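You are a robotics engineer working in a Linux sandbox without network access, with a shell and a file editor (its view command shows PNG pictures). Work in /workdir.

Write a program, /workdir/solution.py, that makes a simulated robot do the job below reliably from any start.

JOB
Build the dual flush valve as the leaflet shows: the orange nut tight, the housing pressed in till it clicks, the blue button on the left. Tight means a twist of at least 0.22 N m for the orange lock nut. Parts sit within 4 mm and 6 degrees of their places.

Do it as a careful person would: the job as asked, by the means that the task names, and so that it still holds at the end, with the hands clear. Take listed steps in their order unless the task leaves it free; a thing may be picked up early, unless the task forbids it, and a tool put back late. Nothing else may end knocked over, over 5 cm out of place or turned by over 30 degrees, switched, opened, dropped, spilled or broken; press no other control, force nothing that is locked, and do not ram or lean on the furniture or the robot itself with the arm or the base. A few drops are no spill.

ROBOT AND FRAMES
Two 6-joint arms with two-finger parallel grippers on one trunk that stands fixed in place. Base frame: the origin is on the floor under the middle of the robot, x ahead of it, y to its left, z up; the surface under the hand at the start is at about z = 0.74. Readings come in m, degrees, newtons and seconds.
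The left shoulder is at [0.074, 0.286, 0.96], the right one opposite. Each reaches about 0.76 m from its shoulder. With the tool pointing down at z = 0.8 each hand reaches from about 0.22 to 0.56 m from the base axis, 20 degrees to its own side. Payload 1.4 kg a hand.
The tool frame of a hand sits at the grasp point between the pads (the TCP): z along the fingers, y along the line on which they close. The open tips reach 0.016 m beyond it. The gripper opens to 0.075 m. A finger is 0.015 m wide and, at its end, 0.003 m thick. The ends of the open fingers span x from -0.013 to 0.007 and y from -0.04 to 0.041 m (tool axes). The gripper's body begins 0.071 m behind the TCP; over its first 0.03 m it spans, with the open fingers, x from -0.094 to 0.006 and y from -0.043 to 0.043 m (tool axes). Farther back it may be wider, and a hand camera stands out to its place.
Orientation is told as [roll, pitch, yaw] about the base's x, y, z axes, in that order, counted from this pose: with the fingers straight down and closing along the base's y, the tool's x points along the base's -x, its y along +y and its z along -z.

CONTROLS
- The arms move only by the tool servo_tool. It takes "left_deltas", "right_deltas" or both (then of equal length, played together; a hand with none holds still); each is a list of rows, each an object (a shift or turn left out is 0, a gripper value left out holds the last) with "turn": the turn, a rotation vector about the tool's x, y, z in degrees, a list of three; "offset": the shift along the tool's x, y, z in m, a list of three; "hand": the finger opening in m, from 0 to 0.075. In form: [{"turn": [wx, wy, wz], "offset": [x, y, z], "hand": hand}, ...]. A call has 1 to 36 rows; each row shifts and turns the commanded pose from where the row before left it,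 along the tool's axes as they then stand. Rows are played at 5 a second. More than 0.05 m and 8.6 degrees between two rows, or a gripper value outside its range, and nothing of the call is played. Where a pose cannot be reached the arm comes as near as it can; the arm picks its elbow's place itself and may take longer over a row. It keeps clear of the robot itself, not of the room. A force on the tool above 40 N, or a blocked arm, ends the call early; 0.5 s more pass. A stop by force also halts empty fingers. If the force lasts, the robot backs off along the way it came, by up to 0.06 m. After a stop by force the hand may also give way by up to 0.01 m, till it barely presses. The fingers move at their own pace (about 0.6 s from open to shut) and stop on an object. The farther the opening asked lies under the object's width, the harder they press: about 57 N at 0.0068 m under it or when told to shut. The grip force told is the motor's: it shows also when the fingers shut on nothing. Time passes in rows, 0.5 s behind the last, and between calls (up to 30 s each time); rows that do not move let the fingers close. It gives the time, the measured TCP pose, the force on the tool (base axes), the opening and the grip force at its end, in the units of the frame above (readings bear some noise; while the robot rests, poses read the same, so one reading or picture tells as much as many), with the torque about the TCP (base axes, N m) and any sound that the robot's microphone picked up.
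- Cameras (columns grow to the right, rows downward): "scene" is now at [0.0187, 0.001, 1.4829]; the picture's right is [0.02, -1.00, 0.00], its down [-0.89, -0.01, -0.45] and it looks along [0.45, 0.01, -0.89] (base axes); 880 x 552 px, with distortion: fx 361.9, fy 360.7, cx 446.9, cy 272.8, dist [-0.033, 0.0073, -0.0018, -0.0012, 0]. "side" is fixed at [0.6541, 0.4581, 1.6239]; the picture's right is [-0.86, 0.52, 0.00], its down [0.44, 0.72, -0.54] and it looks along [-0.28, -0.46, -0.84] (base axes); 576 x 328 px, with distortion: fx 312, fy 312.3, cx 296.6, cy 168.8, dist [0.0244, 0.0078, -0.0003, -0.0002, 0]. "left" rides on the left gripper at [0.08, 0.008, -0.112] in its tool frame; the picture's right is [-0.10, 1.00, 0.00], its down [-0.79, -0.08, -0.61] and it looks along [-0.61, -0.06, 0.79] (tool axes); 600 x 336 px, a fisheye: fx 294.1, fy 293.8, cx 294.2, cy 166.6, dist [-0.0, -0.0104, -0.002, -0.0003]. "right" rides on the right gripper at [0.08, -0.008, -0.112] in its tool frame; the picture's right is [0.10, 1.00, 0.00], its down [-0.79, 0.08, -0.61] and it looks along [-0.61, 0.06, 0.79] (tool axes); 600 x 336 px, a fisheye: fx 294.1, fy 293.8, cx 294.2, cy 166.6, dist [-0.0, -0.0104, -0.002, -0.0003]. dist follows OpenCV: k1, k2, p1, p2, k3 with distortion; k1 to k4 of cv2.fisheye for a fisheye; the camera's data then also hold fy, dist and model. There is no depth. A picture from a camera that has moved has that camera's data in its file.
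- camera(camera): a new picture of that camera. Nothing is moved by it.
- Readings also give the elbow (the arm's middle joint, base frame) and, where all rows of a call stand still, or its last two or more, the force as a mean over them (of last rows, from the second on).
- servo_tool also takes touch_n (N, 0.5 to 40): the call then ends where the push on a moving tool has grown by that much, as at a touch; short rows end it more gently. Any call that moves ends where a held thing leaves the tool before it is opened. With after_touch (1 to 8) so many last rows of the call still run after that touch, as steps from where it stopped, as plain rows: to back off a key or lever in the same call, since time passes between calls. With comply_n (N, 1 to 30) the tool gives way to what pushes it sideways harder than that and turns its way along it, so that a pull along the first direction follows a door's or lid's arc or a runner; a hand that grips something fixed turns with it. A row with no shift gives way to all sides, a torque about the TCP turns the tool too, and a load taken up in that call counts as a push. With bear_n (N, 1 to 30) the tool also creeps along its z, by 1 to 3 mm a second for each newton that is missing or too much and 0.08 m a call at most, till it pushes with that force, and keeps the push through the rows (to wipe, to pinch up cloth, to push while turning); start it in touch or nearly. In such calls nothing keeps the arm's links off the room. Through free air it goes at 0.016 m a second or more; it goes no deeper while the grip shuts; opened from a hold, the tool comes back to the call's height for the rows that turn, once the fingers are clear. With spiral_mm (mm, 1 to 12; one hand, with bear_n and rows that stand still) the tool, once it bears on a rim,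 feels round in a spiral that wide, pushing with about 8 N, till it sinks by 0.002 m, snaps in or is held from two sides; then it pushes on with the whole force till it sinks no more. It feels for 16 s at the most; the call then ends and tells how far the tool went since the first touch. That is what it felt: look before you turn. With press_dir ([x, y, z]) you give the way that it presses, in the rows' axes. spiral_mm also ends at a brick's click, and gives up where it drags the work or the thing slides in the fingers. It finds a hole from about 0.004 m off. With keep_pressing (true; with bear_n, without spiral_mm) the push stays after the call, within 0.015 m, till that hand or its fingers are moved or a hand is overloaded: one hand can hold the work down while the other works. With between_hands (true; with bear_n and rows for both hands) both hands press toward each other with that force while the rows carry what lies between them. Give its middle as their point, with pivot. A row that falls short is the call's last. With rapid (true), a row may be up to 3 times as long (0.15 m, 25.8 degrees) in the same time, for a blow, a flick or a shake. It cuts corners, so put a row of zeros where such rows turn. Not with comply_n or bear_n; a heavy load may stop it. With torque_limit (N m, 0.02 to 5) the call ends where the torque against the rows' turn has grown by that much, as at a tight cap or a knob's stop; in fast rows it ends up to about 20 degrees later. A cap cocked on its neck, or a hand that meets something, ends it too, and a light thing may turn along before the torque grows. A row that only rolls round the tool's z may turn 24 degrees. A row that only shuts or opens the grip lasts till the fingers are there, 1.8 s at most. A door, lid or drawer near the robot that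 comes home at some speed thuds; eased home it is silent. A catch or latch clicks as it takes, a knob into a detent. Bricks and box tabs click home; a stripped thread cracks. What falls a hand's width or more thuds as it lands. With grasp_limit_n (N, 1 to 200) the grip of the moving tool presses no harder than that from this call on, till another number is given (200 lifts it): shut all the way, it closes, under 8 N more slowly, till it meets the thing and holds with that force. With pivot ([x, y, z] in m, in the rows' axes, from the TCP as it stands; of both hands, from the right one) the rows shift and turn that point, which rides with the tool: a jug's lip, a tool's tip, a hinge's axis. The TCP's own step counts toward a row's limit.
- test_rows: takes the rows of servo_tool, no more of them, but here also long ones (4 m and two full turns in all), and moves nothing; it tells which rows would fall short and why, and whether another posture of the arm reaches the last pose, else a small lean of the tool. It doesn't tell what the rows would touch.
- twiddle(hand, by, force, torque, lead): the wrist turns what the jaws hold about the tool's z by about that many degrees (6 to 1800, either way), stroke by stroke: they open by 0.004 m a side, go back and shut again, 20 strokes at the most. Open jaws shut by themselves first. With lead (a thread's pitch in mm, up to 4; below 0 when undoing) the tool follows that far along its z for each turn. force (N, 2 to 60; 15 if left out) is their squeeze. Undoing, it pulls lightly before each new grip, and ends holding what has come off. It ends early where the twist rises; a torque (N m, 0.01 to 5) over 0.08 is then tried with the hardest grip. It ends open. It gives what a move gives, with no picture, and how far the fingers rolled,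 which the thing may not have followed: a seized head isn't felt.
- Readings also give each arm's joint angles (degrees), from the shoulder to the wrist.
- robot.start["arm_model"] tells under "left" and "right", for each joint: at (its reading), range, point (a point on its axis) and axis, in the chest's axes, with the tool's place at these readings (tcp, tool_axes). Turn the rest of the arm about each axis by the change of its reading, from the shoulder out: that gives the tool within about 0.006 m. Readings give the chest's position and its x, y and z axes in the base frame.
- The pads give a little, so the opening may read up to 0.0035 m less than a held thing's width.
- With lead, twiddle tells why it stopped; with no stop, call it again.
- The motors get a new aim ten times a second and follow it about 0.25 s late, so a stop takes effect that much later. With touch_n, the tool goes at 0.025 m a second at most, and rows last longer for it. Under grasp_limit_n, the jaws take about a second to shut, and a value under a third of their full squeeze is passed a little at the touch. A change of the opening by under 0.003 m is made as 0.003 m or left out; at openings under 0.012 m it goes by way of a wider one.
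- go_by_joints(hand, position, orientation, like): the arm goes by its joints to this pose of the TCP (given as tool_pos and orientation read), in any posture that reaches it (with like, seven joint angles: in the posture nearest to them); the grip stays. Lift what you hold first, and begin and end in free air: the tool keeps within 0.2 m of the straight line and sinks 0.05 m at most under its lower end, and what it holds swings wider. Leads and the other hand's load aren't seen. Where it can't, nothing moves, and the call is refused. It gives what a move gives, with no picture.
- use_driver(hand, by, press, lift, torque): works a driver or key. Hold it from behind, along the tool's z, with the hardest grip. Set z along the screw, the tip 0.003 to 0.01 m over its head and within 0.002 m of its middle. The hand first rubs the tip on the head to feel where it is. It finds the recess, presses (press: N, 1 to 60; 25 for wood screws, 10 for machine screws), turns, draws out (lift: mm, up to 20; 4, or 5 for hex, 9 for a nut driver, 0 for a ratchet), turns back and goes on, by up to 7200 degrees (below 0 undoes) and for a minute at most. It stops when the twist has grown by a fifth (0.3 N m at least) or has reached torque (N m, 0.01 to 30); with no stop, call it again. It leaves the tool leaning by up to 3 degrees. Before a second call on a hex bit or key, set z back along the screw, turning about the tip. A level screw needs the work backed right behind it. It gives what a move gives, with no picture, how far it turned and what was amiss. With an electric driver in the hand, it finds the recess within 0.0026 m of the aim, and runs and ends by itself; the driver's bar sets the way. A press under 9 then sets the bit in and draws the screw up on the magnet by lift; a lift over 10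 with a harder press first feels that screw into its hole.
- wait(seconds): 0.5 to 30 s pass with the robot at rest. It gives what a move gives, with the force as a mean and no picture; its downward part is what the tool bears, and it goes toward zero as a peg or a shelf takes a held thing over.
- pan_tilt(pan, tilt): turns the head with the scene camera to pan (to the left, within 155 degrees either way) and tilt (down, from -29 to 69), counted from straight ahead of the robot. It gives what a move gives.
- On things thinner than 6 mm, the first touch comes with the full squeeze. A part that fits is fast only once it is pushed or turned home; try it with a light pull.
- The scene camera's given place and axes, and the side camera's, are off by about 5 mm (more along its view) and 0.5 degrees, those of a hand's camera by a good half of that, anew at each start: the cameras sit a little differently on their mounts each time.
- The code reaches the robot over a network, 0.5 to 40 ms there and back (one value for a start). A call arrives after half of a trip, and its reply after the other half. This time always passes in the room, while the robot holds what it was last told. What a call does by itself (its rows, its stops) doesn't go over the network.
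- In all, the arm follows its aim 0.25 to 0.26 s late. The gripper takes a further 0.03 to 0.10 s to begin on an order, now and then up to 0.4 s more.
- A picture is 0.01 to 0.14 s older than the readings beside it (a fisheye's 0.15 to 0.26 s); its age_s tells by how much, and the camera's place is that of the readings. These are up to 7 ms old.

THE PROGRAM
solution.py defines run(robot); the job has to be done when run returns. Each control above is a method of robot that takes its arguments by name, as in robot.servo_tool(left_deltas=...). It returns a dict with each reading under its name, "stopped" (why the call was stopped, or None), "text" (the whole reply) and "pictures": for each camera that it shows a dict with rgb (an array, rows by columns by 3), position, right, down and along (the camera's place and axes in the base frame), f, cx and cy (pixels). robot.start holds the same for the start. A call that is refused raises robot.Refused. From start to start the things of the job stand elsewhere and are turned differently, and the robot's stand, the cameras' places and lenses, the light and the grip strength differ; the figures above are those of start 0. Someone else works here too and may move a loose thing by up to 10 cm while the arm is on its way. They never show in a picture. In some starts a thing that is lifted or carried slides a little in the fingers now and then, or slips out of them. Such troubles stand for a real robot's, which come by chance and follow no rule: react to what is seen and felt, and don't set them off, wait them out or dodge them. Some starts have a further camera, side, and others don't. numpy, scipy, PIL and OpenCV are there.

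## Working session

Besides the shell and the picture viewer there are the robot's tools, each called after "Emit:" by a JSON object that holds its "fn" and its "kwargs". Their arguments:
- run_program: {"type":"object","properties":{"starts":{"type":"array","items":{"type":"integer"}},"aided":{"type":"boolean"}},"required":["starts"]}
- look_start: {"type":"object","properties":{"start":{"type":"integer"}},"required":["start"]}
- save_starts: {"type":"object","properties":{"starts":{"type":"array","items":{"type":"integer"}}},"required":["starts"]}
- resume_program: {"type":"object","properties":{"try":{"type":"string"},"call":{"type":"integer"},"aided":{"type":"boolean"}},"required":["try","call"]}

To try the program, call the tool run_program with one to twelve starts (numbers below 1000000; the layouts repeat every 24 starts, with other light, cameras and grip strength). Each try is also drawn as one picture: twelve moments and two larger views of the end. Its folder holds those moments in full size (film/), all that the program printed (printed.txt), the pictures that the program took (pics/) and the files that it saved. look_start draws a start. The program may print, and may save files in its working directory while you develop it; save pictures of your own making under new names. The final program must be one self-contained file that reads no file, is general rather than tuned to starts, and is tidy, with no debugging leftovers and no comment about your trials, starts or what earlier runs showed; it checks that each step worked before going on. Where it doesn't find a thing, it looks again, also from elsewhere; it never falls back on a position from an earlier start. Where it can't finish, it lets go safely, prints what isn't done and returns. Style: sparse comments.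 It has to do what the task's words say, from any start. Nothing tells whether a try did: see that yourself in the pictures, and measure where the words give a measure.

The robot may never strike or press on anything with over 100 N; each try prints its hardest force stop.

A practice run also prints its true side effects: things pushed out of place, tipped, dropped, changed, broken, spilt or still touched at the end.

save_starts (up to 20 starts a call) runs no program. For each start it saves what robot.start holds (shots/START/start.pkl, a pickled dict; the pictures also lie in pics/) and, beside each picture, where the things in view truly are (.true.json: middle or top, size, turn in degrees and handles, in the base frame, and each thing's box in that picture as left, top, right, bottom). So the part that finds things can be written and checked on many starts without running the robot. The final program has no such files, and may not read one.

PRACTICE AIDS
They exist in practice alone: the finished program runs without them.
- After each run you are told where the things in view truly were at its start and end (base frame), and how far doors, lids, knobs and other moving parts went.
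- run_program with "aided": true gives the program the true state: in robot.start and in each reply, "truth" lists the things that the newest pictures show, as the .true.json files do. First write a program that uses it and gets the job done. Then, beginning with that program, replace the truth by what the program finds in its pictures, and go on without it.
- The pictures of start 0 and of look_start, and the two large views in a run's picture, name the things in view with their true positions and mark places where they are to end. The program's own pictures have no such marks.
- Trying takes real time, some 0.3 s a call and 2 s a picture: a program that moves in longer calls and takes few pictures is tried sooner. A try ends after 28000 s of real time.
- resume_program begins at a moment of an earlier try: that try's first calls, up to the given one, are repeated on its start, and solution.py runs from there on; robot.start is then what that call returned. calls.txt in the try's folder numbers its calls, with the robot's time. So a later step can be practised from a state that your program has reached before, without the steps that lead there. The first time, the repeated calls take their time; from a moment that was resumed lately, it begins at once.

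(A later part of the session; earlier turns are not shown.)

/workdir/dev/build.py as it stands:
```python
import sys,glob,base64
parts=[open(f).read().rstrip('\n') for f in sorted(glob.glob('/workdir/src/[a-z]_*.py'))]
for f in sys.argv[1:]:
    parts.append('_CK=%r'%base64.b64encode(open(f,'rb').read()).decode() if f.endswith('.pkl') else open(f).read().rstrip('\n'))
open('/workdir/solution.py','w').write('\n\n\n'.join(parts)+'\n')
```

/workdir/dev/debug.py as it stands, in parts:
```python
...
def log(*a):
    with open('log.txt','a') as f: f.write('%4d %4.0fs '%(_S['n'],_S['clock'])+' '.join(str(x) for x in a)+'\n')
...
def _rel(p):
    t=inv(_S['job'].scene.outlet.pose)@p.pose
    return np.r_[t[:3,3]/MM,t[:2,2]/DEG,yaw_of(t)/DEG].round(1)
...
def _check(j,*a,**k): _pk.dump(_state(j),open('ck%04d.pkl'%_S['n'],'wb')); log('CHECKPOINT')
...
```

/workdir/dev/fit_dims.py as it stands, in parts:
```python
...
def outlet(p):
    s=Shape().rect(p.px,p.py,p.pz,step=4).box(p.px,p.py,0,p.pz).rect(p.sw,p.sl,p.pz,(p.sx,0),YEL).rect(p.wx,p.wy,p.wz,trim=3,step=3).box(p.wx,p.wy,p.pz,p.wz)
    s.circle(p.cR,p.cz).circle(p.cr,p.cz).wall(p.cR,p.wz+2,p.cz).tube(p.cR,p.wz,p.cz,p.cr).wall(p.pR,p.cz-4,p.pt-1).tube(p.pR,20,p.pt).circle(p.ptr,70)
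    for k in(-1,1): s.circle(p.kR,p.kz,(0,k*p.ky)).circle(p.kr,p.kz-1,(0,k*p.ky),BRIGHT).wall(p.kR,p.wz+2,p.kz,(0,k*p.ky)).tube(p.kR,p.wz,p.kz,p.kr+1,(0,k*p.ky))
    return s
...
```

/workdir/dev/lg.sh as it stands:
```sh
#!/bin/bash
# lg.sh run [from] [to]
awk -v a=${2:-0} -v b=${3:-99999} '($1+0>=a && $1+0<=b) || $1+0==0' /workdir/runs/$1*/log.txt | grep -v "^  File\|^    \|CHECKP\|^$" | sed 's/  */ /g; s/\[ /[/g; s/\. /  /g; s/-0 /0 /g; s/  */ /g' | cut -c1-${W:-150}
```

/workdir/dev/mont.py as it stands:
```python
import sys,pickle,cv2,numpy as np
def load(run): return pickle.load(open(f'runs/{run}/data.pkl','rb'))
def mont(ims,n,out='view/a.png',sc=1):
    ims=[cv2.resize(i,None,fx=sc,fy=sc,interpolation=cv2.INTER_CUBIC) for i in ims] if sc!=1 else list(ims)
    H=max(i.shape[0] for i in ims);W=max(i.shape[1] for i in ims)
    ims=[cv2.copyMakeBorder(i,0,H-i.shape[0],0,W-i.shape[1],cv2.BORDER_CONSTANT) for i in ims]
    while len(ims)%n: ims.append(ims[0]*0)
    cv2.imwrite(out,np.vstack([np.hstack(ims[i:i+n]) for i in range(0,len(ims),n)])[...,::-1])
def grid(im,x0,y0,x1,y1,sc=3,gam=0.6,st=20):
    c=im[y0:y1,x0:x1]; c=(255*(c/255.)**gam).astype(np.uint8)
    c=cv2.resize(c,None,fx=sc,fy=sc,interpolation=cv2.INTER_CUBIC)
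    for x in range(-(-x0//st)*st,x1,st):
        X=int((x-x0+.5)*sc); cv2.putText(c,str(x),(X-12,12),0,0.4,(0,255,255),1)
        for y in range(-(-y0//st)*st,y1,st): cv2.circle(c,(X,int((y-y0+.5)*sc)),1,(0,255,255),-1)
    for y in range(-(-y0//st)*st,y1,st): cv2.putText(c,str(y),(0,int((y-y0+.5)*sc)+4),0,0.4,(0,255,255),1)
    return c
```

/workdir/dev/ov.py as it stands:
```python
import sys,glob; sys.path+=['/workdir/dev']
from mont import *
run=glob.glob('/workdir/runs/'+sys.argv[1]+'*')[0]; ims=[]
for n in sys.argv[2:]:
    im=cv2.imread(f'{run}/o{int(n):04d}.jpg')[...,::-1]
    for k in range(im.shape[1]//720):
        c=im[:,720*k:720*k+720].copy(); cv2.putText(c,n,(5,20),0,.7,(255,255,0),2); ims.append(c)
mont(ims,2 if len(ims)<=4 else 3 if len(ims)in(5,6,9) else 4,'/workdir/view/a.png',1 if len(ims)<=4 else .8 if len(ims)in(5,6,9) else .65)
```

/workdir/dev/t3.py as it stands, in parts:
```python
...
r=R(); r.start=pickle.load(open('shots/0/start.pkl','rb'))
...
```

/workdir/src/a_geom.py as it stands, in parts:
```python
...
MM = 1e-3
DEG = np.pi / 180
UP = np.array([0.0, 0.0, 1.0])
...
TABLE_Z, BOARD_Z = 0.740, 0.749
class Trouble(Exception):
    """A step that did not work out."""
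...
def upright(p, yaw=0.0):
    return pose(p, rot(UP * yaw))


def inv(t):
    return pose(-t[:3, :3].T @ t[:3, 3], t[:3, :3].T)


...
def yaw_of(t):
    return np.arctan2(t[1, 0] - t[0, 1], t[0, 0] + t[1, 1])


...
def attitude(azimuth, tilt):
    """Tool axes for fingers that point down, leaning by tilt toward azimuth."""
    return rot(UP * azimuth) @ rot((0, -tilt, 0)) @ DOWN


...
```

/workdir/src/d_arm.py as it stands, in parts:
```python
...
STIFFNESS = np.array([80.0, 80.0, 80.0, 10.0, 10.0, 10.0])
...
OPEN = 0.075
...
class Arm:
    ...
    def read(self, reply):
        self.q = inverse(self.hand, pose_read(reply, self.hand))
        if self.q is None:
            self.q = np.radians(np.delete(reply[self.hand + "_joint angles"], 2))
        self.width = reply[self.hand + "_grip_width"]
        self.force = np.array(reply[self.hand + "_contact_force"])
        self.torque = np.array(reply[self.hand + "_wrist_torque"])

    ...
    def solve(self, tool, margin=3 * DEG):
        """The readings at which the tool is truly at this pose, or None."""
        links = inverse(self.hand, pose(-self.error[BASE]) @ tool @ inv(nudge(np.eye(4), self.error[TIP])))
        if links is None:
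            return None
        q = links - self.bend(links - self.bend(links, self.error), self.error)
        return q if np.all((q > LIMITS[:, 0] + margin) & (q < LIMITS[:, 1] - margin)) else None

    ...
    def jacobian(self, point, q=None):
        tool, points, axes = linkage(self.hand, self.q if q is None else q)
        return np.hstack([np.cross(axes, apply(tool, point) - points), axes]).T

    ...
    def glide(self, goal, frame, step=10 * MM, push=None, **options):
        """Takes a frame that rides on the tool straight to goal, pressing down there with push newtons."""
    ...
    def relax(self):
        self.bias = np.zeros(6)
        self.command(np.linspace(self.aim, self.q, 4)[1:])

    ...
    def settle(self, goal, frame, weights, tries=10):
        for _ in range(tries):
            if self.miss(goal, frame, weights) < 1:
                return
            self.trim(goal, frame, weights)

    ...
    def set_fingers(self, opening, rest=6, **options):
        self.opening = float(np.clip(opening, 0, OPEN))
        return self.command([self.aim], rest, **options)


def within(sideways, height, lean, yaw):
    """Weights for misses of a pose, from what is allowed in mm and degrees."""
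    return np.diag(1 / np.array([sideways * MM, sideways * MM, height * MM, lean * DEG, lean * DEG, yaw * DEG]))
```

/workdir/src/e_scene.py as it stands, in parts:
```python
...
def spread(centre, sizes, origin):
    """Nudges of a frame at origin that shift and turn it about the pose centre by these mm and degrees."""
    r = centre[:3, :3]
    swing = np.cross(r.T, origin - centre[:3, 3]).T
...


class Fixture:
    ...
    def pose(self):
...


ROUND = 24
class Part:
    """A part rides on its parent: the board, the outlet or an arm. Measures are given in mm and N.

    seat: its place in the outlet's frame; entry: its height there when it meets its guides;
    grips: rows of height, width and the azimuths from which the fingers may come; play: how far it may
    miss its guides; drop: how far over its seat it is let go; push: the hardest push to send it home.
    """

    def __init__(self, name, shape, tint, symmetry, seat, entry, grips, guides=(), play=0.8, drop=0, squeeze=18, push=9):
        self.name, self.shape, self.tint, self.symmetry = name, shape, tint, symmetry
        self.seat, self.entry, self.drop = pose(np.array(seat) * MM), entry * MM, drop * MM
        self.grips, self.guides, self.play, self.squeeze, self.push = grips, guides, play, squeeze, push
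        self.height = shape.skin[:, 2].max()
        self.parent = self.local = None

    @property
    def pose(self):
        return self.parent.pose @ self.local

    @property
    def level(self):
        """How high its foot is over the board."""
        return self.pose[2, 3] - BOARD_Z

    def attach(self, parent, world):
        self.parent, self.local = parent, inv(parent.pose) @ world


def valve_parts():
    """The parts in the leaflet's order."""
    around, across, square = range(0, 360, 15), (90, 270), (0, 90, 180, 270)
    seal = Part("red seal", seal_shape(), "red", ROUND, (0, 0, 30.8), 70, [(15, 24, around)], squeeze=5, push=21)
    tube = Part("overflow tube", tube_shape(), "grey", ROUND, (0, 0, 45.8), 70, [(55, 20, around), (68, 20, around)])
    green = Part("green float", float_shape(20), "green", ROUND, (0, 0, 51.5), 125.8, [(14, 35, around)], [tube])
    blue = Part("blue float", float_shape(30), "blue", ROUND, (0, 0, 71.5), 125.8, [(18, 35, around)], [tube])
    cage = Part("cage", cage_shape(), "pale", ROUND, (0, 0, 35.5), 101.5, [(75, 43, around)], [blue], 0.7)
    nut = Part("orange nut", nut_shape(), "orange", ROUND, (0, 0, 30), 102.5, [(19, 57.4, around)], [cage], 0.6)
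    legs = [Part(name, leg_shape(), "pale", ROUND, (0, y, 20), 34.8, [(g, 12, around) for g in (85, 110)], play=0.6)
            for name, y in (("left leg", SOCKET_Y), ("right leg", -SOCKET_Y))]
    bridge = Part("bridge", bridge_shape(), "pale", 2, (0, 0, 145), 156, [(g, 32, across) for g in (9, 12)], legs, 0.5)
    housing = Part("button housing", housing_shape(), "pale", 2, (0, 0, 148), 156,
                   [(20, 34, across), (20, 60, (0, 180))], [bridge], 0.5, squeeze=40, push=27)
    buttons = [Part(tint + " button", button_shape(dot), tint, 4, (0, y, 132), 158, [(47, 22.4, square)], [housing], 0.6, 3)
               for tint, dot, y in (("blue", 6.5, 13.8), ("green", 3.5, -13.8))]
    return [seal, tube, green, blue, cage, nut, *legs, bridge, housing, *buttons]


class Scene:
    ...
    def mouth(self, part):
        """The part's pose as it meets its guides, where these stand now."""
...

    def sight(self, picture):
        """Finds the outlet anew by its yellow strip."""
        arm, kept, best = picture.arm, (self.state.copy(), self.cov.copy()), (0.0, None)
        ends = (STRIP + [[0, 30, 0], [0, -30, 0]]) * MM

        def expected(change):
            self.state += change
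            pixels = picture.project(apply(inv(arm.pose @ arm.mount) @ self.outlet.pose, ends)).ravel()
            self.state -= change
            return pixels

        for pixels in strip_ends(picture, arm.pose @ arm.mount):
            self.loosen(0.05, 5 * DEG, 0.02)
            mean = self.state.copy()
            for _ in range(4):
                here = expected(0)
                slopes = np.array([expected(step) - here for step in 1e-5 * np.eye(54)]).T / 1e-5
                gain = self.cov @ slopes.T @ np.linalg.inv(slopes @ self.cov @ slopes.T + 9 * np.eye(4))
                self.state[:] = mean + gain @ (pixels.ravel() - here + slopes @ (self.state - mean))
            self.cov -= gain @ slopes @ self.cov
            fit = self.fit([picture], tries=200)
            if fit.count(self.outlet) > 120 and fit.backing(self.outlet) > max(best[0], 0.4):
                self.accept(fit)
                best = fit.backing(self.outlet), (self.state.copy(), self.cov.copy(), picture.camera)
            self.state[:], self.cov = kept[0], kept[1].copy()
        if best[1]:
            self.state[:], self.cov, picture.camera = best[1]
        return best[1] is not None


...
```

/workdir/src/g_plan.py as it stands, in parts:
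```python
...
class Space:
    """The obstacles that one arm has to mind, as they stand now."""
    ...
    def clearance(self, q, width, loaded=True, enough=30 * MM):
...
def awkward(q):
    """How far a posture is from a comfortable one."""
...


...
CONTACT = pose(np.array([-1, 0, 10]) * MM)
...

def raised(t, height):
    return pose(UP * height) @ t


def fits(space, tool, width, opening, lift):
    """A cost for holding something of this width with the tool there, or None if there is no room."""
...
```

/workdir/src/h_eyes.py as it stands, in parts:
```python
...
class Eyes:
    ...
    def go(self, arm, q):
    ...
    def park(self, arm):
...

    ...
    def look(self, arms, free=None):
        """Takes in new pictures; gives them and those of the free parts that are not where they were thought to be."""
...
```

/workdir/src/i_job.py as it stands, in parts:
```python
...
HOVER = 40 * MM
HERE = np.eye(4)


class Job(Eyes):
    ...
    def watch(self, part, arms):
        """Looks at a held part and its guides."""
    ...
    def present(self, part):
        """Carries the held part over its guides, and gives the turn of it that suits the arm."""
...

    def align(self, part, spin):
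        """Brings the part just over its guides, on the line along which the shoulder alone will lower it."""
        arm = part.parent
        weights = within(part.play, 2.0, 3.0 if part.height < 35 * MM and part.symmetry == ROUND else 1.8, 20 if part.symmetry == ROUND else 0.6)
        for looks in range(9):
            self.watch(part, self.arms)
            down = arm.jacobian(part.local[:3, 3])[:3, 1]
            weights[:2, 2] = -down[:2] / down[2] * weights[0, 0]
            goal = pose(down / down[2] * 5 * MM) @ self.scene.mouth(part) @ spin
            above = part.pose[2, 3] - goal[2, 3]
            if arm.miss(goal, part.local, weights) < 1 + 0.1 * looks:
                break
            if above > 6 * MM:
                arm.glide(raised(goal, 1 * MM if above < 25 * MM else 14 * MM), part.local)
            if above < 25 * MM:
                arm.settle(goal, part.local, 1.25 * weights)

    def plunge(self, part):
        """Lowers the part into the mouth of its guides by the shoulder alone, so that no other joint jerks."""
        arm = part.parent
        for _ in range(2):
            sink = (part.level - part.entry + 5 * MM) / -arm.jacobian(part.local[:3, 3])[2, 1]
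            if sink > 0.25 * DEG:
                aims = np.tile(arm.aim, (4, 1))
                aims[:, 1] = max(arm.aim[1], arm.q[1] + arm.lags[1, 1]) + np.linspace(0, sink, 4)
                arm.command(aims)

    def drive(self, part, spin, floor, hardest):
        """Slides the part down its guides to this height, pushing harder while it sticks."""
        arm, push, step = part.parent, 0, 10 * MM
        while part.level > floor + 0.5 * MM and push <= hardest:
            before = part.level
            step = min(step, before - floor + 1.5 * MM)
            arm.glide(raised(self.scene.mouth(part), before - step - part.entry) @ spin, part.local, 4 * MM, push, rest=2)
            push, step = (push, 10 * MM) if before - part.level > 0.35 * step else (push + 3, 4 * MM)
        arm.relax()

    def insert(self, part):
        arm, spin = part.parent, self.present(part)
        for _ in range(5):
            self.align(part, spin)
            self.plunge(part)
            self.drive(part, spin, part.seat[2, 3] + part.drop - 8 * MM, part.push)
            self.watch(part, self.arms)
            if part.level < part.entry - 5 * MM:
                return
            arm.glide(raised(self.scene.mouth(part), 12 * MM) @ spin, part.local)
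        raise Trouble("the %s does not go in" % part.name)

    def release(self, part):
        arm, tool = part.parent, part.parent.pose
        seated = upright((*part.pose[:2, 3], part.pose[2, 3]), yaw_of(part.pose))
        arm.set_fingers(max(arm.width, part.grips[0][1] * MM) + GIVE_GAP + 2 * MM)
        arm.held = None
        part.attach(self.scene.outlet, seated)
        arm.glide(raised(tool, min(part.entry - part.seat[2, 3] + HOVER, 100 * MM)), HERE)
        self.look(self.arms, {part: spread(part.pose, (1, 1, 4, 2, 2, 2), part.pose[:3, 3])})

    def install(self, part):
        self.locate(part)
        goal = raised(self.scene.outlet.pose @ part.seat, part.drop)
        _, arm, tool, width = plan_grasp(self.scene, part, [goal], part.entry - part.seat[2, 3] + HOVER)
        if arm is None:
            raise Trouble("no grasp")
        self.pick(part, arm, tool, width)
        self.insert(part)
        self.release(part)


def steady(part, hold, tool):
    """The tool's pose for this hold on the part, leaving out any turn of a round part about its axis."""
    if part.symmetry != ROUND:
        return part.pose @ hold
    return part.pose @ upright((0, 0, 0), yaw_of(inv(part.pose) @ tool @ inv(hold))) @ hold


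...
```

```bash
cd /workdir && W=125 dev/lg.sh 015 312 400 | grep -v "fit \|OBSERVE\|PRESENT\|INSERT\|ALIGN\|PLUNGE\|DRIVE\|INSTALL" | cut -d' ' -f2,4- | sed 's/glide \(left\|right\) miss/g/' | awk '!/^[0-9]* g /||/push [0-9]/' | sed 's/ g \[[^]]*\]/ g/'; python dev/ov.py 015 361
```

```text
312 plan 0.1846106505078986 left [[0.48 0.24 0.78] az -15 t 40]
312 PICK orange nut left [[0.48 0.24 0.78] az -15 t 40] 0.0574
315 orange nut [69.5 306.5 0 0 0 -0.1] true mid [69 306 9.] tilt 0 yaw 139.0 err [0.5 0.5 0.5]
317 orange nut [68.6 306.2 0.4 0 0 -0.1] true mid [69 306 9.] tilt 0 yaw 139.0 err [-0.4 0.2 0.9]
319 orange nut [68.3 305.5 0.5 0 0 -0.1] true mid [69 306 9.] tilt 0 yaw 139.0 err [-0.7 -0.5 1 ]
322 settle 3 0.7 [-0.2 -0.8 0 -0.1 0 0.3]
323 fingers left 0.0 -> 56.9 14.0
325 orange nut [69.3 305.2 109.7 0.1 -0.2 -0.4] true mid [69 305 119.] tilt 0 yaw 139.0 err [0.3 0.2 0.2]
329 orange nut [1.4 -2.8 140.3 -0.1 -1.1 -30.6] true mid [1 -3 150.] tilt 1 yaw 104.0 err [0.4 0 -0.2]
329 cage [1.5 -1 35.5 -0.3 1.5 -44.9] true mid [1 1 77.] tilt 0 yaw 176.0 err [0.3 -0.9 -0.5]
332 orange nut [2.6 0 122.8 -0.3 0.1 -30.3] true mid [2 0 132.] tilt 1 yaw 104.0 err [0.6 0 0.3]
332 cage [1.5 -0.2 35.3 -0.3 1.2 -44.9] true mid [1 1 77.] tilt 0 yaw 176.0 err [0.3 -0.3 -0.7]
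343 settle 10 1.5 [-0.7 0.3 0 -0.6 0.4 0.7]
345 orange nut [1.2 1.8 105.8 0.2 0.4 -29.3] true mid [1 2 115.] tilt 1 yaw 105.0 err [0.3 -0.1 0.3]
345 cage [1.3 0.5 35.2 -0.1 1.4 -44.9] true mid [1 1 77.] tilt 0 yaw 176.0 err [0.3 0.5 -0.9]
345 aligned [0 -0.7 3.3 -0.4 0.2 0.7]
346 plunged [0.1 2.4 99.1 0.8 -0.2 -29.5] F [-2.2 2.2 2.2]
347 g [1.2 1.7 91.4 -0.1 0.1 -29.9] F [0.2 -1.2 3.3] push 0
348 g [1.6 1.7 83.3 -0.2 0.1 -30 ] F [-1.5 -0.7 3.8] push 0
349 g [1.6 2.2 75 -0.3 0.1 -30.5] F [-0.7 -0.8 3.5] push 0
350 g [2 2.4 66.8 -0.2 0.2 -29.8] F [0.4 1.1 3.4] push 0
351 g [1.2 2.1 59.2 -0.2 0.3 -29.9] F [0 -0.2 3.7] push 0
352 g [2.2 2.1 50.1 -0.2 0.2 -29.8] F [-0.5 -0.7 3.5] push 0
353 g [1.7 2.3 42.5 -0.6 0.3 -30.1] F [0.2 -1.1 3.5] push 0
354 g [2.2 1.6 36.1 -0.2 0.4 -29.7] F [-5.3 5.2 3.3] push 0
355 g [3.7 -0.1 35.7 -0.7 0.9 -29.9] F [-2.2 -0.1 6.2] push 0
356 g [3.3 0.3 35.3 -0.6 0.7 -30.1] F [-5.3 4.1 4.9] push 3
357 g [2.9 0.4 34.6 -0.5 0.6 -30.1] F [-5 3.6 8.1] push 6
358 g [2.4 1 33.8 -0.2 0.2 -30.1] F [-3.8 1.9 10.3] push 9
361 orange nut [4.2 0.3 36.2 0.4 -0.1 -29.9] true mid [4 1 45.] tilt 0 yaw 104.0 err [0.3 -0.7 0.7]
361 cage [1.9 0.1 35.4 0.9 0.4 -44.9] true mid [3 1 77.] tilt 0 yaw 177.0 err [-0.4 -0.6 -0.6]
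361 END real 190s
```

View /workdir/view/a.png

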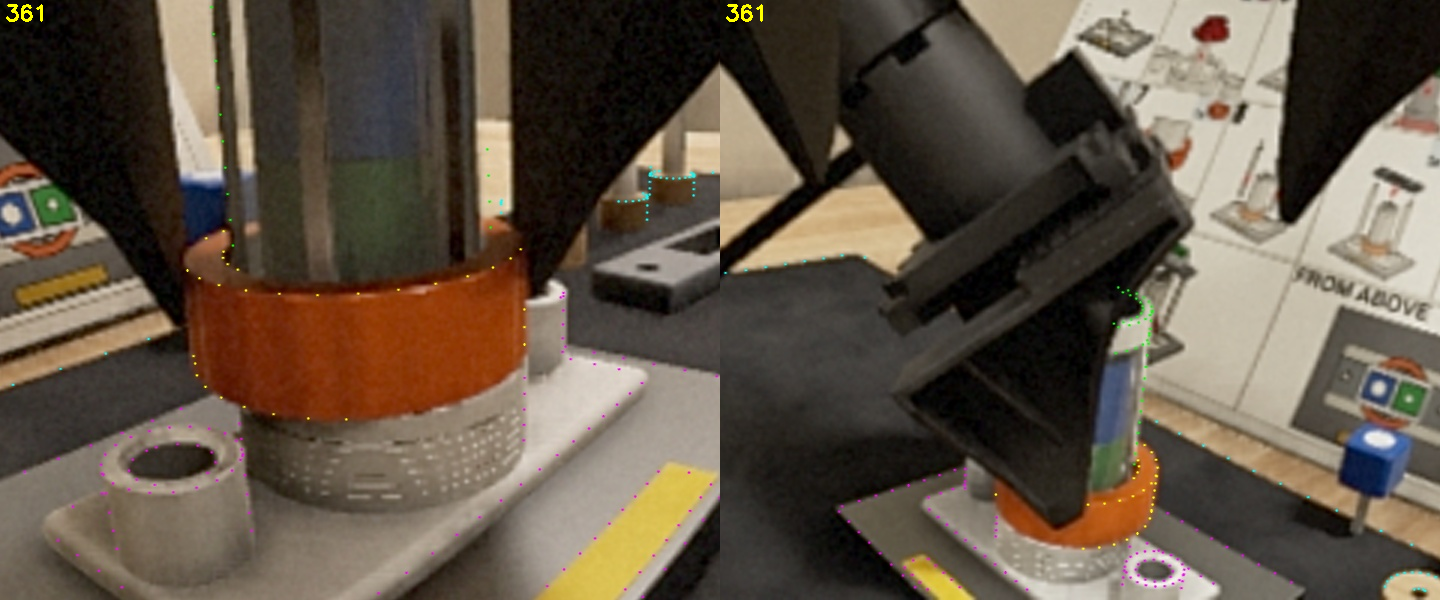

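```bash
cd /workdir && python - <<'E'
p='src/e_scene.py'; s=open(p).read()
s=s.replace('''    seat: its place in the outlet's frame; entry: its height there when it meets its guides;''','''    seat: its place in the outlet's frame; gates: its heights there when it meets its guides and the collar;''')
s=s.replace("symmetry, seat, entry, grips,","symmetry, seat, gates, grips,")
s=s.replace("self.seat, self.entry, self.drop = pose(np.array(seat) * MM), entry * MM, drop * MM","self.seat, self.gates, self.drop = pose(np.array(seat) * MM), np.atleast_1d(gates) * MM, drop * MM\n        self.entry = self.gates[0]")
s=s.replace("(0, 0, 35.5), 101.5,","(0, 0, 35.5), (101.5, 35.5),").replace("(0, 0, 30), 102.5,","(0, 0, 30), (102.5, 35.5),")
s=s.replace('''    def sight(self''','''    def course(self, part, level):
        """Where the part belongs at this height on its way from its guides' mouth to its seat."""
        place = raised(self.mouth(part), level - part.entry)
        if part.symmetry == ROUND:
            place[:2, 3] += np.clip((part.entry - level) / (40 * MM), 0, 1) * (self.outlet.pose @ part.seat - place)[:2, 3]
        return place

    def sight(self''')
open(p,'w').write(s)
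p='src/g_plan.py'; s=open(p).read()
s=s.replace('''def raised(t, height):
    return pose(UP * height) @ t


''','')
open(p,'w').write(s)
p='src/a_geom.py'; s=open(p).read()
s=s.replace('''def inv(t):''','''def raised(t, height):
    return pose(UP * height) @ t


def inv(t):''')
open(p,'w').write(s)
p='src/i_job.py'; s=open(p).read()
s=s.replace("def align(self, part, spin):","def align(self, part, spin, gate):").replace("@ self.scene.mouth(part) @ spin\n            above","@ self.scene.course(part, gate) @ spin\n            above")
s=s.replace("def plunge(self, part):","def plunge(self, part, gate):").replace("part.level - part.entry + 5 * MM","part.level - gate + 5 * MM")
s=s.replace("raised(self.scene.mouth(part), before - step - part.entry) @ spin","self.scene.course(part, before - step) @ spin")
a=s.index('    def insert(self'); b=s.index('    def release(self')
s=s[:a]+'''    def thread(self, part, spin, gate, floor):
        """Takes the part through a gate and on toward floor."""
        for _ in range(5):
            self.align(part, spin, gate)
            self.plunge(part, gate)
            self.drive(part, spin, floor, part.push)
            self.watch(part, self.arms)
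            if part.level < max(gate - 2.5 * MM, floor + 1.5 * MM):
                return
            part.parent.glide(self.scene.course(part, gate + 8 * MM) @ spin, part.local)
        raise Trouble("the %s does not go in" % part.name)

    def insert(self, part):
        spin = self.present(part)
        for gate, floor in zip(part.gates, np.r_[part.gates[1:] + 7 * MM, part.seat[2, 3] + part.drop]):
            self.thread(part, spin, gate, floor)

'''+s[b:]
open(p,'w').write(s)
E
cat > dev/m4.py <<'E'
def _tq(arm):
    J=arm.jacobian(CONTACT[:3,3]); return np.linalg.solve(J.T,STIFFNESS*(arm.aim-arm.q))
def _main(job):
    part=job.parts[5]; sc=job.scene; arm=part.parent
    spin=upright((0,0,0),-30*DEG)
    arm.glide(sc.course(part,42*MM)@spin,part.local)
    job.thread(part,spin,35.5*MM,28*MM); _check(job)
    for k in range(10):
        y=yaw_of(part.pose)
        arm.glide(upright((*sc.outlet.pose[:2,3],part.pose[2,3]),y-6*DEG),part.local,push=5)
        log('TURN',_rel(part),'read',arm.torque,'mine',_tq(arm)[2:].round(2))
    job.watch(part,job.arms); _check(job)
E
cat > dev/ck.py <<'E'
import sys,glob,pickle
run=glob.glob('/workdir/runs/'+sys.argv[1]+'*')[0]; n=int(sys.argv[2])
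d=[r for r in pickle.load(open(run+'/rec.pkl','rb')) if r[0]=='fit' and r[1]==n][-1][3]
pickle.dump(d,open(run+'/ck%04d.pkl'%n,'wb')); print(run+'/ck%04d.pkl'%n)
E
python dev/build.py dev/debug.py dev/m4.py $(python dev/ck.py 015 361)
```

```text
(no output)
```

Emit:
{"fn": "resume_program", "kwargs": {"try": "015_start9", "call": 361, "aided": true}}

```text
start 9: the program ran to its end; ended at 760 s after 114 calls; force stops 0; side effects: valve nut is still touched; picture: runs/016_start9/film.png
truly, at the start (base frame, m): red valve seal middle [0.316, -0.092, 0.756], turned -19.0 degrees; overflow tube middle [0.261, -0.18, 0.789], turned -58.0 degrees; green valve float middle [0.267, 0.128, 0.759], turned -102.0 degrees; blue valve float middle [0.294, 0.067, 0.764], turned -100.0 degrees; float cage middle [0.381, 0.256, 0.79], turned -118.0 degrees; bridge leg middle [0.475, -0.31, 0.817], turned -90.0 degrees; bridge leg middle [0.475, -0.37, 0.817], turned -90.0 degrees; valve bridge middle [0.418, -0.265, 0.754], turned 81.0 degrees; blue push button middle [0.528, -0.131, 0.773], turned 94.0 degrees; green push button middle [0.528, -0.201, 0.773], turned 147.0 degrees; orange lock nut middle [0.479, 0.236, 0.758], turned 139.0 degrees; button housing middle [0.395, -0.383, 0.761], turned -13.0 degrees; flush valve outlet middle [0.41, -0.07, 0.784], turned -90.0 degrees; black work board middle [0.39, -0.07, 0.757], turned -90.0 degrees; valve leaflet middle [0.666, 0.021, 0.873], turned -87.0 degrees
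truly, at the end (base frame, m): overflow tube middle [0.41, -0.07, 0.835], turned -49.0 degrees; green valve float middle [0.411, -0.07, 0.811], turned -120.0 degrees; blue valve float middle [0.41, -0.07, 0.836], turned -119.0 degrees; float cage middle [0.41, -0.07, 0.826], turned -178.0 degrees; bridge leg middle [0.475, -0.31, 0.817], turned -90.0 degrees; bridge leg middle [0.475, -0.37, 0.817], turned -90.0 degrees; valve bridge middle [0.418, -0.265, 0.754], turned 81.0 degrees; blue push button middle [0.528, -0.131, 0.773], turned 94.0 degrees; green push button middle [0.528, -0.201, 0.773], turned 147.0 degrees; orange lock nut middle [0.411, -0.07, 0.8], turned 109.0 degrees; button housing middle [0.395, -0.383, 0.761], turned -13.0 degrees; flush valve outlet middle [0.411, -0.07, 0.784], turned -90.0 degrees; black work board middle [0.39, -0.07, 0.757], turned -90.0 degrees; valve leaflet middle [0.666, 0.021, 0.873], turned -87.0 degrees
                                               ~~~~~^^^^^
  File "solution.py", line 1754, in _main
    job.thread(part,spin,35.5*MM,28*MM); _check(job)
    ~~~~~~~~~~^^^^^^^^^^^^^^^^^^^^^^^^^
  File "solution.py", line 1658, in g
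    r=f(self,*a,**k)
  File "solution.py", line 1593, in thread
    raise Trouble("the %s does not go in" % part.name)
<run_path>.Trouble: the orange nut does not go in
```

```bash
cd /workdir && cat > dev/lc.sh <<'E'
#!/bin/bash
# compact log: lc.sh run from to
W=${W:-125} /workdir/dev/lg.sh $1 $2 $3 | grep -v "fit \|OBSERVE\|PRESENT\|INSERT\|ALIGN\|PLUNGE\|DRIVE\|INSTALL" | cut -d' ' -f2,4- | sed 's/glide \(left\|right\) miss/g/' | awk '!/^[0-9]* g /||/push [0-9]/' | sed 's/ g \[[^]]*\]/ g/; s/true mid/T/'
E
chmod +x dev/lc.sh; dev/lc.sh 016 362 415 | grep -v " cage"
```

```text
364 THREAD orange nut [[0 0 0.] az -30 t -180] 0.0355 0.0280
366 orange nut [-2.1 1.9 36.8 0.5 0.2 -29.8] T [-2 2 46.] tilt 0 yaw 109.0 err [0 -0.1 0.3]
368 settle 2 0.5 [-0.2 -0.1 0.1 -1.1 -0.7 -0.1]
370 orange nut [0.9 -0.9 39.8 -0.6 1.2 -30.1] T [1 0 49.] tilt 1 yaw 109.0 err [-0.2 -0.7 0.3]
370 aligned [0.6 -1.1 -62.7 -1.2 -0.6 -0.1]
372 plunged [0.2 -0.2 34.9 -0.4 0.8 -30.4] F [-3.9 4.6 6.6]
373 g [-0.4 -0.9 35.1 -0.2 0.7 -30.3] F [-8.6 9.4 6.5] push 0
374 g [-0.9 -0.6 34.8 0 0.2 -30.1] F [-4.5 7.5 6.5] push 3
375 g [-1.1 -0.2 34 0.2 0.1 -30 ] F [-4.3 5.4 9.9] push 6
376 g [-1.7 0.2 33.5 0.2 -0.1 -30.2] F [-4.3 4.1 12.9] push 9
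379 orange nut [-0.1 -0.6 35.8 0.4 0 -29.9] T [0 0 45.] tilt 0 yaw 109.0 err [0 -0.6 0.3]
382 orange nut [-0.4 0.7 42.9 0.1 0 -30.3] T [0 1 52.] tilt 0 yaw 108.0 err [-0.3 -0.3 0.4]
388 settle 6 0.8 [0.1 -0.2 -0.6 0 -0.4 -0.6]
390 orange nut [1.7 -0.8 40.3 -0.4 -0.2 -30.6] T [2 0 50.] tilt 1 yaw 108.0 err [-0.4 -0.8 -0.2]
392 settle 2 0.8 [-0.2 0.3 -1.2 0.2 -0.1 -0.2]
394 orange nut [1.2 -0.6 38.8 -0.2 0 -30.1] T [1 0 48.] tilt 1 yaw 109.0 err [0.2 -0.6 0.3]
394 aligned [-0.9 0.6 -63.7 0 -0.2 -0.1]
396 plunged [0.2 -1.1 36.1 0 -0.2 -30.4] F [-5.8 6.2 7 ]
397 g [0.9 -1.5 35.9 -0.2 0.2 -30.2] F [-1.8 1.2 9.6] push 0
398 g [0.7 -0.9 35.3 -0.4 0.5 -30 ] F [0.1 -0.4 10 ] push 3
399 g [-0.2 -1.2 34.7 -0.3 0.4 -29.9] F [-5.2 5.1 10.9] push 6
400 g [-0.6 -0.4 33.9 0.1 -0.1 -30.1] F [-5.6 5.7 13.5] push 9
403 orange nut [0.1 -0.5 35.8 0.3 0.1 -29.9] T [0 0 45.] tilt 0 yaw 109.0 err [0.1 -0.5 0.3]
406 orange nut [-0.7 0.4 39.3 0.8 -0.5 -30.2] T [0 1 49.] tilt 0 yaw 109.0 err [-0.6 -0.7 -0.2]
409 settle 3 0.4 [0.3 -0.3 0.6 0.2 0.2 -0.2]
411 orange nut [1.7 -1.2 42.1 -0.5 0.5 -30.3] T [2 -1 51.] tilt 1 yaw 109.0 err [-0.4 -0.1 0.6]
411 aligned [0.2 -0.2 -60.4 -0.5 -0.5 -0.3]
413 plunged [0 -1 36 0.1 0.1 -30.3] F [-6.7 6 8.2]
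414 g [-0.3 -1.6 36.2 0 0.2 -30.3] F [-2.2 3.7 8.3] push 0
415 g [0.1 -0.5 35.6 0.1 0.1 -30.2] F [-1.6 2.3 8.9] push 3
the nut does not go in
```

```bash
cd /workdir && cat > dev/m4.py <<'E'
def _tq(arm):
    J=arm.jacobian(CONTACT[:3,3]); return np.linalg.solve(J.T,STIFFNESS*(arm.aim-arm.q))
def _main(job):
    part=job.parts[5]; sc=job.scene; arm=part.parent
    y=yaw_of(part.pose)
    for k in range(6):
        y-=12*DEG
        arm.glide(upright((*sc.outlet.pose[:2,3],part.pose[2,3]),y),part.local,push=5)
        log('TURN',_rel(part),'read',arm.torque,'mine',_tq(arm)[2:].round(2))
        if k%2: job.watch(part,job.arms)
    arm.relax(); job.watch(part,job.arms); _check(job)
    log('PULL'); arm.glide(raised(part.pose,6*MM),part.local,push=-3); job.watch(part,job.arms)
E
python dev/build.py dev/debug.py dev/m4.py $(python dev/ck.py 016 403)
```

```text
(no output)
```

Emit:
{"fn": "resume_program", "kwargs": {"try": "016_start9", "call": 403, "aided": true}}

```text
start 9: the program ran to its end; ended at 697 s after 20 calls; force stops 0; side effects: valve nut is still touched; picture: runs/017_start9/film.png
truly, at the start (base frame, m): red valve seal middle [0.316, -0.092, 0.756], turned -19.0 degrees; overflow tube middle [0.261, -0.18, 0.789], turned -58.0 degrees; green valve float middle [0.267, 0.128, 0.759], turned -102.0 degrees; blue valve float middle [0.294, 0.067, 0.764], turned -100.0 degrees; float cage middle [0.381, 0.256, 0.79], turned -118.0 degrees; bridge leg middle [0.475, -0.31, 0.817], turned -90.0 degrees; bridge leg middle [0.475, -0.37, 0.817], turned -90.0 degrees; valve bridge middle [0.418, -0.265, 0.754], turned 81.0 degrees; blue push button middle [0.528, -0.131, 0.773], turned 94.0 degrees; green push button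 middle [0.528, -0.201, 0.773], turned 147.0 degrees; orange lock nut middle [0.479, 0.236, 0.758], turned 139.0 degrees; button housing middle [0.395, -0.383, 0.761], turned -13.0 degrees; flush valve outlet middle [0.41, -0.07, 0.784], turned -90.0 degrees; black work board middle [0.39, -0.07, 0.757], turned -90.0 degrees; valve leaflet middle [0.666, 0.021, 0.873], turned -87.0 degrees
truly, at the end (base frame, m): overflow tube middle [0.41, -0.07, 0.835], turned -49.0 degrees; green valve float middle [0.409, -0.07, 0.811], turned -123.0 degrees; blue valve float middle [0.409, -0.07, 0.836], turned -121.0 degrees; float cage middle [0.41, -0.07, 0.826], turned 178.0 degrees; bridge leg middle [0.475, -0.31, 0.817], turned -90.0 degrees; bridge leg middle [0.475, -0.37, 0.817], turned -90.0 degrees; valve bridge middle [0.418, -0.265, 0.754], turned 81.0 degrees; blue push button middle [0.528, -0.131, 0.773], turned 94.0 degrees; green push button middle [0.528, -0.201, 0.773], turned 147.0 degrees; orange lock nut middle [0.41, -0.07, 0.794], turned 37.0 degrees; button housing middle [0.395, -0.383, 0.761], turned -13.0 degrees; flush valve outlet middle [0.41, -0.07, 0.784], turned -90.0 degrees; black work board middle [0.39, -0.07, 0.757], turned -90.0 degrees; valve leaflet middle [0.666, 0.021, 0.873], turned -87.0 degrees
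```

```bash
cd /workdir && dev/lc.sh 017 404 450 | grep -v " g "
```

```text
406 TURN [-0.4 0.3 35.4 0.3 0.2 -41.4] read [-0.09 0.13 0.11] mine [-4.24 1.01 1.15 -0.48]
407 TURN [-0.6 0.4 34.4 0.4 0.3 -53.9] read [-0.05 0.03 0.13] mine [-7.11 1.54 1.76 -0.82]
409 orange nut [-0.1 -0.6 35.7 0.3 0.3 -53.7] T [0 0 45.] tilt 0 yaw 86.0 err [-0.1 -0.6 0.2]
409 cage [0.7 -0.3 35.5 -0.8 0.4 -44.8] T [0 0 77.] tilt 0 yaw 178.0 err [0.1 -0.1 -0.5]
410 TURN [-0.5 -1.2 36.3 0.3 0.2 -65.8] read [-0.07 -0.03 0.14] mine [-7.56 0.82 1.35 -0.93]
411 TURN [-0.4 -1.1 36 0.3 0.4 -77.5] read [0.07 0.08 0.13] mine [-6.43 1.82 2.52 -1.94]
413 orange nut [0 -0.3 35.6 0.2 0 -77.3] T [0 0 45.] tilt 0 yaw 62.0 err [0.1 -0.3 0.1]
413 cage [0.1 -0.2 35.6 -0.4 0.2 -44.8] T [0 0 77.] tilt 0 yaw 178.0 err [-0.2 -0.1 -0.4]
414 TURN [-1 -0.9 35.9 0.5 0.3 -89.4] read [0.09 0.14 0.12] mine [-6.26 2.05 3.13 -2.68]
415 TURN [-0.9 -0.8 36 0.6 -0.1 -101.4] read [0.04 0.04 0.14] mine [-6.42 0.84 1.93 -1.72]
417 orange nut [0 0 35.3 0.2 -0.1 -101.4] T [0 0 45.] tilt 0 yaw 38.0 err [0 0 -0.2]
417 cage [-0.4 -0.1 35.8 -0.5 -0.1 -44.8] T [0 0 77.] tilt 0 yaw 178.0 err [-0.8 -0.2 -0.2]
420 orange nut [0 -0.1 35.4 0.2 -0.1 -101.6] T [0 0 45.] tilt 0 yaw 37.0 err [0 -0.1 -0.1]
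420 cage [-0.8 -0.1 36.1 -0.4 -0.3 -44.8] T [0 0 77.] tilt 0 yaw 178.0 err [-1.1 -0.4 0.1]
420 PULL
423 orange nut [0.1 -0.2 35.5 0 -0.1 -101.6] T [0 0 45.] tilt 0 yaw 37.0 err [0.1 -0.2 0 ]
423 cage [-1.1 -0.1 36.3 -0.3 -0.5 -44.8] T [0 0 77.] tilt 0 yaw 178.0 err [-1.3 -0.5 0.3]
423 END real 94s
```

```bash
cd /workdir && python - <<'E'
p='src/i_job.py'; s=open(p).read()
s=s.replace('''    def install(self''','''    def sweep(self, nut):
        """Arm, tilt and the first and last azimuth of the longest stroke with which the nut can be turned."""
        plans, azimuths = [], np.radians(np.arange(150, -151, -10))
        for arm, tilt in product(self.arms, np.radians([40, 46, 52])):
            space, run = Space(self.scene, arm, False, {nut: None}), []
            for azimuth in azimuths:
                tool = nut_hold(nut, azimuth, tilt)
                q = arm.solve(tool, 8 * DEG)
                free = q is not None and awkward(q) < 1.2 and min(space.clearance(q, w, False) for w in (NUT_WIDTH, OPEN)) > 1.5 * MM
                run = (run + [(azimuth, awkward(q))])[-13:] if free else []
                if len(run) > 3:
                    plans.append((np.mean(run, axis=0)[1] - 0.2 * len(run), arm, tilt, run[0][0], azimuth))
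        if not plans:
            raise Trouble("there is no room to turn the nut")
        return min(plans, key=lambda plan: plan[0])[1:]

    def swing(self, nut, arm, tilt, azimuth):
        """Takes the open fingers round to this azimuth and puts them on the nut."""
        if np.linalg.norm(arm.pose[:2, 3] - nut.pose[:2, 3]) < 25 * MM:
            arm.glide(raised(arm.pose, 8 * MM), HERE, rest=1)
            arm.glide(raised(nut_hold(nut, azimuth, tilt), 8 * MM) @ CONTACT, CONTACT)
        else:
            self.park(arm.other)
            self.go(arm, arm.solve(raised(nut_hold(nut, azimuth, tilt), 100 * MM)))
            self.look([arm])
            arm.glide(raised(nut_hold(nut, azimuth, tilt), 8 * MM), HERE)
        self.look([arm], {nut: spread(nut.pose, (0.2, 0.2, 1.5, 0, 0, 0), nut.pose[:3, 3])})
        arm.glide(nut_hold(nut, azimuth, tilt), HERE)
        arm.settle(nut_hold(nut, azimuth, tilt) @ CONTACT, CONTACT, within(2, 1.2, 3, 8), 6)

    def stroke(self, nut, arm, angle, squeeze):
        """Turns the nut clockwise, with a grip that slips before the thread could strip; gives the twists met."""
        arm.set_fingers(0, 8, grasp_limit_n=squeeze)
        frame, twists = inv(arm.pose) @ nut.pose, []
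        steps = int(np.ceil(angle / (25 * DEG)))
        for turn in np.linspace(0, angle, steps + 1)[1:]:
            arm.glide(nut.pose @ upright((0, 0, 0), -turn), frame, push=2, rest=2)
            twists.append(arm.torque[2])
        arm.relax()
        arm.set_fingers(OPEN)
        return twists

    def install(self''')
s=s.replace('''def steady(''','''def nut_hold(nut, azimuth, tilt):
    """The tool's pose on the nut's rim, with the fingertips above the sockets."""
    return pose((*nut.pose[:2, 3], BOARD_Z + max(nut.level + 16 * MM, 47 * MM)), attitude(azimuth, tilt)) @ inv(CONTACT)


def steady(''')
s=s.replace("HERE = np.eye(4)\n","HERE = np.eye(4)\nNUT_WIDTH = 57.4 * MM\n")
open(p,'w').write(s)
E
cat > dev/m4.py <<'E'
def _main(job):
    nut=job.parts[5]; sc=job.scene; arm=nut.parent
    arm.relax(); arm.set_fingers(OPEN); arm.held=None; nut.attach(sc.outlet,raised(sc.outlet.pose,nut.level))
    job.park(arm.other)
    a,tilt,first,last=job.sweep(nut); log('SWEEP',a.hand,tilt/DEG,first/DEG,last/DEG)
    if a is not arm: arm.glide(raised(arm.pose,100*MM),HERE)
    high=0
    for k in range(16):
        job.swing(nut,a,tilt,first); _check(job)
        tw=job.stroke(nut,a,first-last,18); log('TWISTS',np.array(tw))
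        high+=max(tw)>0.4
        if high==2: break
    job.swing(nut,a,tilt,first); _check(job)
E
python dev/build.py dev/debug.py dev/m4.py runs/017_start9/ck0420.pkl
```

```text
(no output)
```

Emit:
{"fn": "resume_program", "kwargs": {"try": "017_start9", "call": 420, "aided": true}}

```text
start 9: the program ran to its end; ended at 1224 s after 214 calls; force stops 0; side effects: valve base is still touched; picture: runs/018_start9/film.png
truly, at the start (base frame, m): red valve seal middle [0.316, -0.092, 0.756], turned -19.0 degrees; overflow tube middle [0.261, -0.18, 0.789], turned -58.0 degrees; green valve float middle [0.267, 0.128, 0.759], turned -102.0 degrees; blue valve float middle [0.294, 0.067, 0.764], turned -100.0 degrees; float cage middle [0.381, 0.256, 0.79], turned -118.0 degrees; bridge leg middle [0.475, -0.31, 0.817], turned -90.0 degrees; bridge leg middle [0.475, -0.37, 0.817], turned -90.0 degrees; valve bridge middle [0.418, -0.265, 0.754], turned 81.0 degrees; blue push button middle [0.528, -0.131, 0.773], turned 94.0 degrees; green push button middle [0.528, -0.201, 0.773], turned 147.0 degrees; orange lock nut middle [0.479, 0.236, 0.758], turned 139.0 degrees; button housing middle [0.395, -0.383, 0.761], turned -13.0 degrees; flush valve outlet middle [0.41, -0.07, 0.784], turned -90.0 degrees; black work board middle [0.39, -0.07, 0.757], turned -90.0 degrees; valve leaflet middle [0.666, 0.021, 0.873], turned -87.0 degrees
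truly, at the end (base frame, m): red valve seal middle [0.41, -0.07, 0.787], turned -8.0 degrees; overflow tube middle [0.41, -0.07, 0.835], turned -49.0 degrees; green valve float middle [0.409, -0.07, 0.811], turned -123.0 degrees; blue valve float middle [0.409, -0.07, 0.836], turned -121.0 degrees; float cage middle [0.41, -0.07, 0.826], turned 178.0 degrees; bridge leg middle [0.475, -0.31, 0.817], turned -90.0 degrees; bridge leg middle [0.475, -0.37, 0.817], turned -90.0 degrees; valve bridge middle [0.418, -0.265, 0.754], turned 81.0 degrees; blue push button middle [0.528, -0.131, 0.773], turned 94.0 degrees; green push button middle [0.528, -0.201, 0.773], turned 147.0 degrees; orange lock nut middle [0.41, -0.07, 0.783], turned -74.0 degrees; button housing middle [0.395, -0.383, 0.761], turned -13.0 degrees; flush valve outlet middle [0.41, -0.07, 0.784], turned -90.0 degrees; black work board middle [0.39, -0.07, 0.757], turned -90.0 degrees; valve leaflet middle [0.666, 0.021, 0.873], turned -87.0 degrees
```

```bash
cd /workdir && dev/lc.sh 018 404 950 | grep  "TWIS\|orange nut .*T \|SWEEP \|REPLY\|TROU\|END\|Err"
```

```text
425 SWEEP orange nut
425 SWEEP left 40.0 10.0 -110.0
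429 orange nut [0 -0.1 35.5 0 0 0 ] T [0 0 45.] tilt 0 yaw 37.0 err [0 -0.1 0 ]
440 TWISTS [0.15 0.12 0.14 0.15 0.13]
443 orange nut [0 0 34.9 0 0 0 ] T [0 0 44.] tilt 0 yaw -82.0 err [0 0 0.4]
452 TWISTS [0.18 0.12 0.14 0.15 0.12]
455 orange nut [0 0 34.2 0 0 0 ] T [0 0 43.] tilt 0 yaw 158.0 err [0 0 0.7]
464 TWISTS [0.13 0.15 0.11 0.11 0.15]
467 orange nut [0 0 33.5 0 0 0 ] T [0 0 43.] tilt 0 yaw 39.0 err [0 0 0.]
476 TWISTS [0.15 0.17 0.17 0.17 0.13]
479 orange nut [0 0.1 32.8 0 0 0 ] T [0 0 42.] tilt 0 yaw -81.0 err [0 0.1 0.3]
488 TWISTS [0.13 0.14 0.16 0.14 0.14]
491 orange nut [0 0 32.2 0 0 0 ] T [0 0 41.] tilt 0 yaw 160.0 err [0 0 0.7]
501 TWISTS [0.14 0.14 0.13 0.09 0.11]
504 orange nut [0 -0.1 31.5 0 0 0 ] T [0 0 41.] tilt 0 yaw 40.0 err [0 -0.1 0 ]
513 TWISTS [0.16 0.14 0.18 0.13 0.09]
516 orange nut [0 -0.1 30.9 0 0 0 ] T [0 0 40.] tilt 0 yaw -79.0 err [0 -0.1 0.4]
528 TWISTS [0.12 0.18 0.15 0.14 0.12]
531 orange nut [0 -0.1 30.3 0 0 0 ] T [0 0 39.] tilt 0 yaw 162.0 err [0 -0.1 0.8]
540 TWISTS [0.13 0.15 0.13 0.14 0.12]
543 orange nut [0 -0.1 29.6 0 0 0 ] T [0 0 39.] tilt 0 yaw 41.0 err [0 -0.1 0.1]
552 TWISTS [0.11 0.17 0.14 0.13 0.12]
555 orange nut [-0.1 -0.1 29 0 0 0 ] T [0 0 38.] tilt 0 yaw -77.0 err [-0.1 -0.1 0.5]
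565 TWISTS [0.12 0.13 0.13 0.13 0.13]
568 orange nut [-0.1 -0.2 28.3 0 0 0 ] T [0 0 37.] tilt 0 yaw 163.0 err [-0.1 -0.2 0.8]
578 TWISTS [0.12 0.15 0.11 0.16 0.18]
581 orange nut [-0.1 -0.1 27.7 0 0 0 ] T [0 0 37.] tilt 0 yaw 44.0 err [-0.1 -0.1 0.2]
590 TWISTS [0.17 0.17 0.15 0.14 0.11]
593 orange nut [-0.1 -0.1 27 0 0 0 ] T [0 0 36.] tilt 0 yaw -76.0 err [-0.1 -0.1 0.5]
603 TWISTS [0.15 0.16 0.12 0.16 0.14]
606 orange nut [-0.1 -0.1 26.4 0 0 0 ] T [0 0 35.] tilt 0 yaw 166.0 err [-0.1 -0.1 0.9]
618 TWISTS [0.11 0.13 0.15 0.13 0.13]
621 orange nut [-0.1 -0.1 25.8 0 0 0 ] T [0 0 35.] tilt 0 yaw 46.0 err [-0.1 -0.1 0.3]
630 TWISTS [0.15 0.17 0.15 0.12 0.13]
633 orange nut [-0.2 -0.1 25 0 0 0 ] T [0 0 34.] tilt 0 yaw -74.0 err [-0.2 -0.1 0.5]
634 END real 1356s
```

```bash
cd /workdir; W=130 dev/lg.sh 018 618 640; ls runs/018_start9/ck* | tail -1; python dev/ov.py 018 633
```

```text
 618 1183s fingers left 75.0 -> 75.0 0.1
 618 1183s TWISTS [0.11 0.13 0.15 0.13 0.13]
 618 1183s SWING orange nut left 0.6981 0.1745
 619 1184s glide left miss [-1.1 1.1 -4.2 0.4 0.6 0.1] F [0.6 -0.1 -3.1] push 
 620 1192s glide left miss [-0.3 1.5 -1.9 0.1 0 -0.1] F [-5.4 9.3 1.1] push 
 621 1192s fit l B 334/0.47 O 348/0.62 orange nu 97/0.48 z 0.7 zp 0.5
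 621 1192s orange nut [-0.1 -0.1 25.8 0 0 0 ] true mid [0 0 35.] tilt 0 yaw 46.0 err [-0.1 -0.1 0.3]
 622 1194s glide left miss [-0.1 0.8 -1.2 0.1 0 0 ] F [0.5 0.2 3.9] push 
 622 1194s settle 0 1.0 [-0.1 0.8 -1.2 0.1 0 0 ]
 622 1194s STROKE orange nut left 2.0944 
 623 1198s fingers left 0.0 -> 56.4 16.1
 624 1200s glide left miss [1.3 1.8 -0.4 -0.2 -0.2 0.9] F [4.3 -7.2 1.2] push 2
 625 1202s glide left miss [0.9 1.7 -0.7 0 0.4 0.6] F [4 -5.8 -0.2] push 2
 626 1205s glide left miss [0.4 1.8 -2.4 0.3 0.2 0.4] F [-5.5 3.8 3.6] push 2
 627 1207s glide left miss [0.5 2 -2.9 0.5 0.2 0.5] F [-6.5 4.5 2.6] push 2
 628 1210s glide left miss [0.5 2.1 -3.4 0.7 0.2 0.5] F [-8.4 3.4 2.2] push 2
 630 1214s fingers left 75.0 -> 75.0 0.0
 630 1214s TWISTS [0.15 0.17 0.15 0.12 0.13]
 630 1214s SWING orange nut left 0.6981 0.1745
 631 1215s glide left miss [-1.3 1.3 -2 0.3 0.3 0.1] F [-0.7 -0.2 -4 ] push 
 632 1222s glide left miss [0 1.3 -1.7 0.1 0 0.1] F [-3.4 9 0.5] push 
 633 1222s fit l B 327/0.48 O 347/0.62 orange nu 96/0.50 z 0.7 zp 0.6
 633 1222s orange nut [-0.2 -0.1 25 0 0 0 ] true mid [0 0 34.] tilt 0 yaw -74.0 err [-0.2 -0.1 0.5]
 634 1224s glide left miss [-0.3 0.8 -1 0.3 0.1 0.1] F [-2.5 3.6 3.2] push 
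 634 1224s settle 0 0.8 [-0.3 0.8 -1 0.3 0.1 0.1]
 634 1224s END real 1356s
runs/018_start9/ck0634.pkl
```

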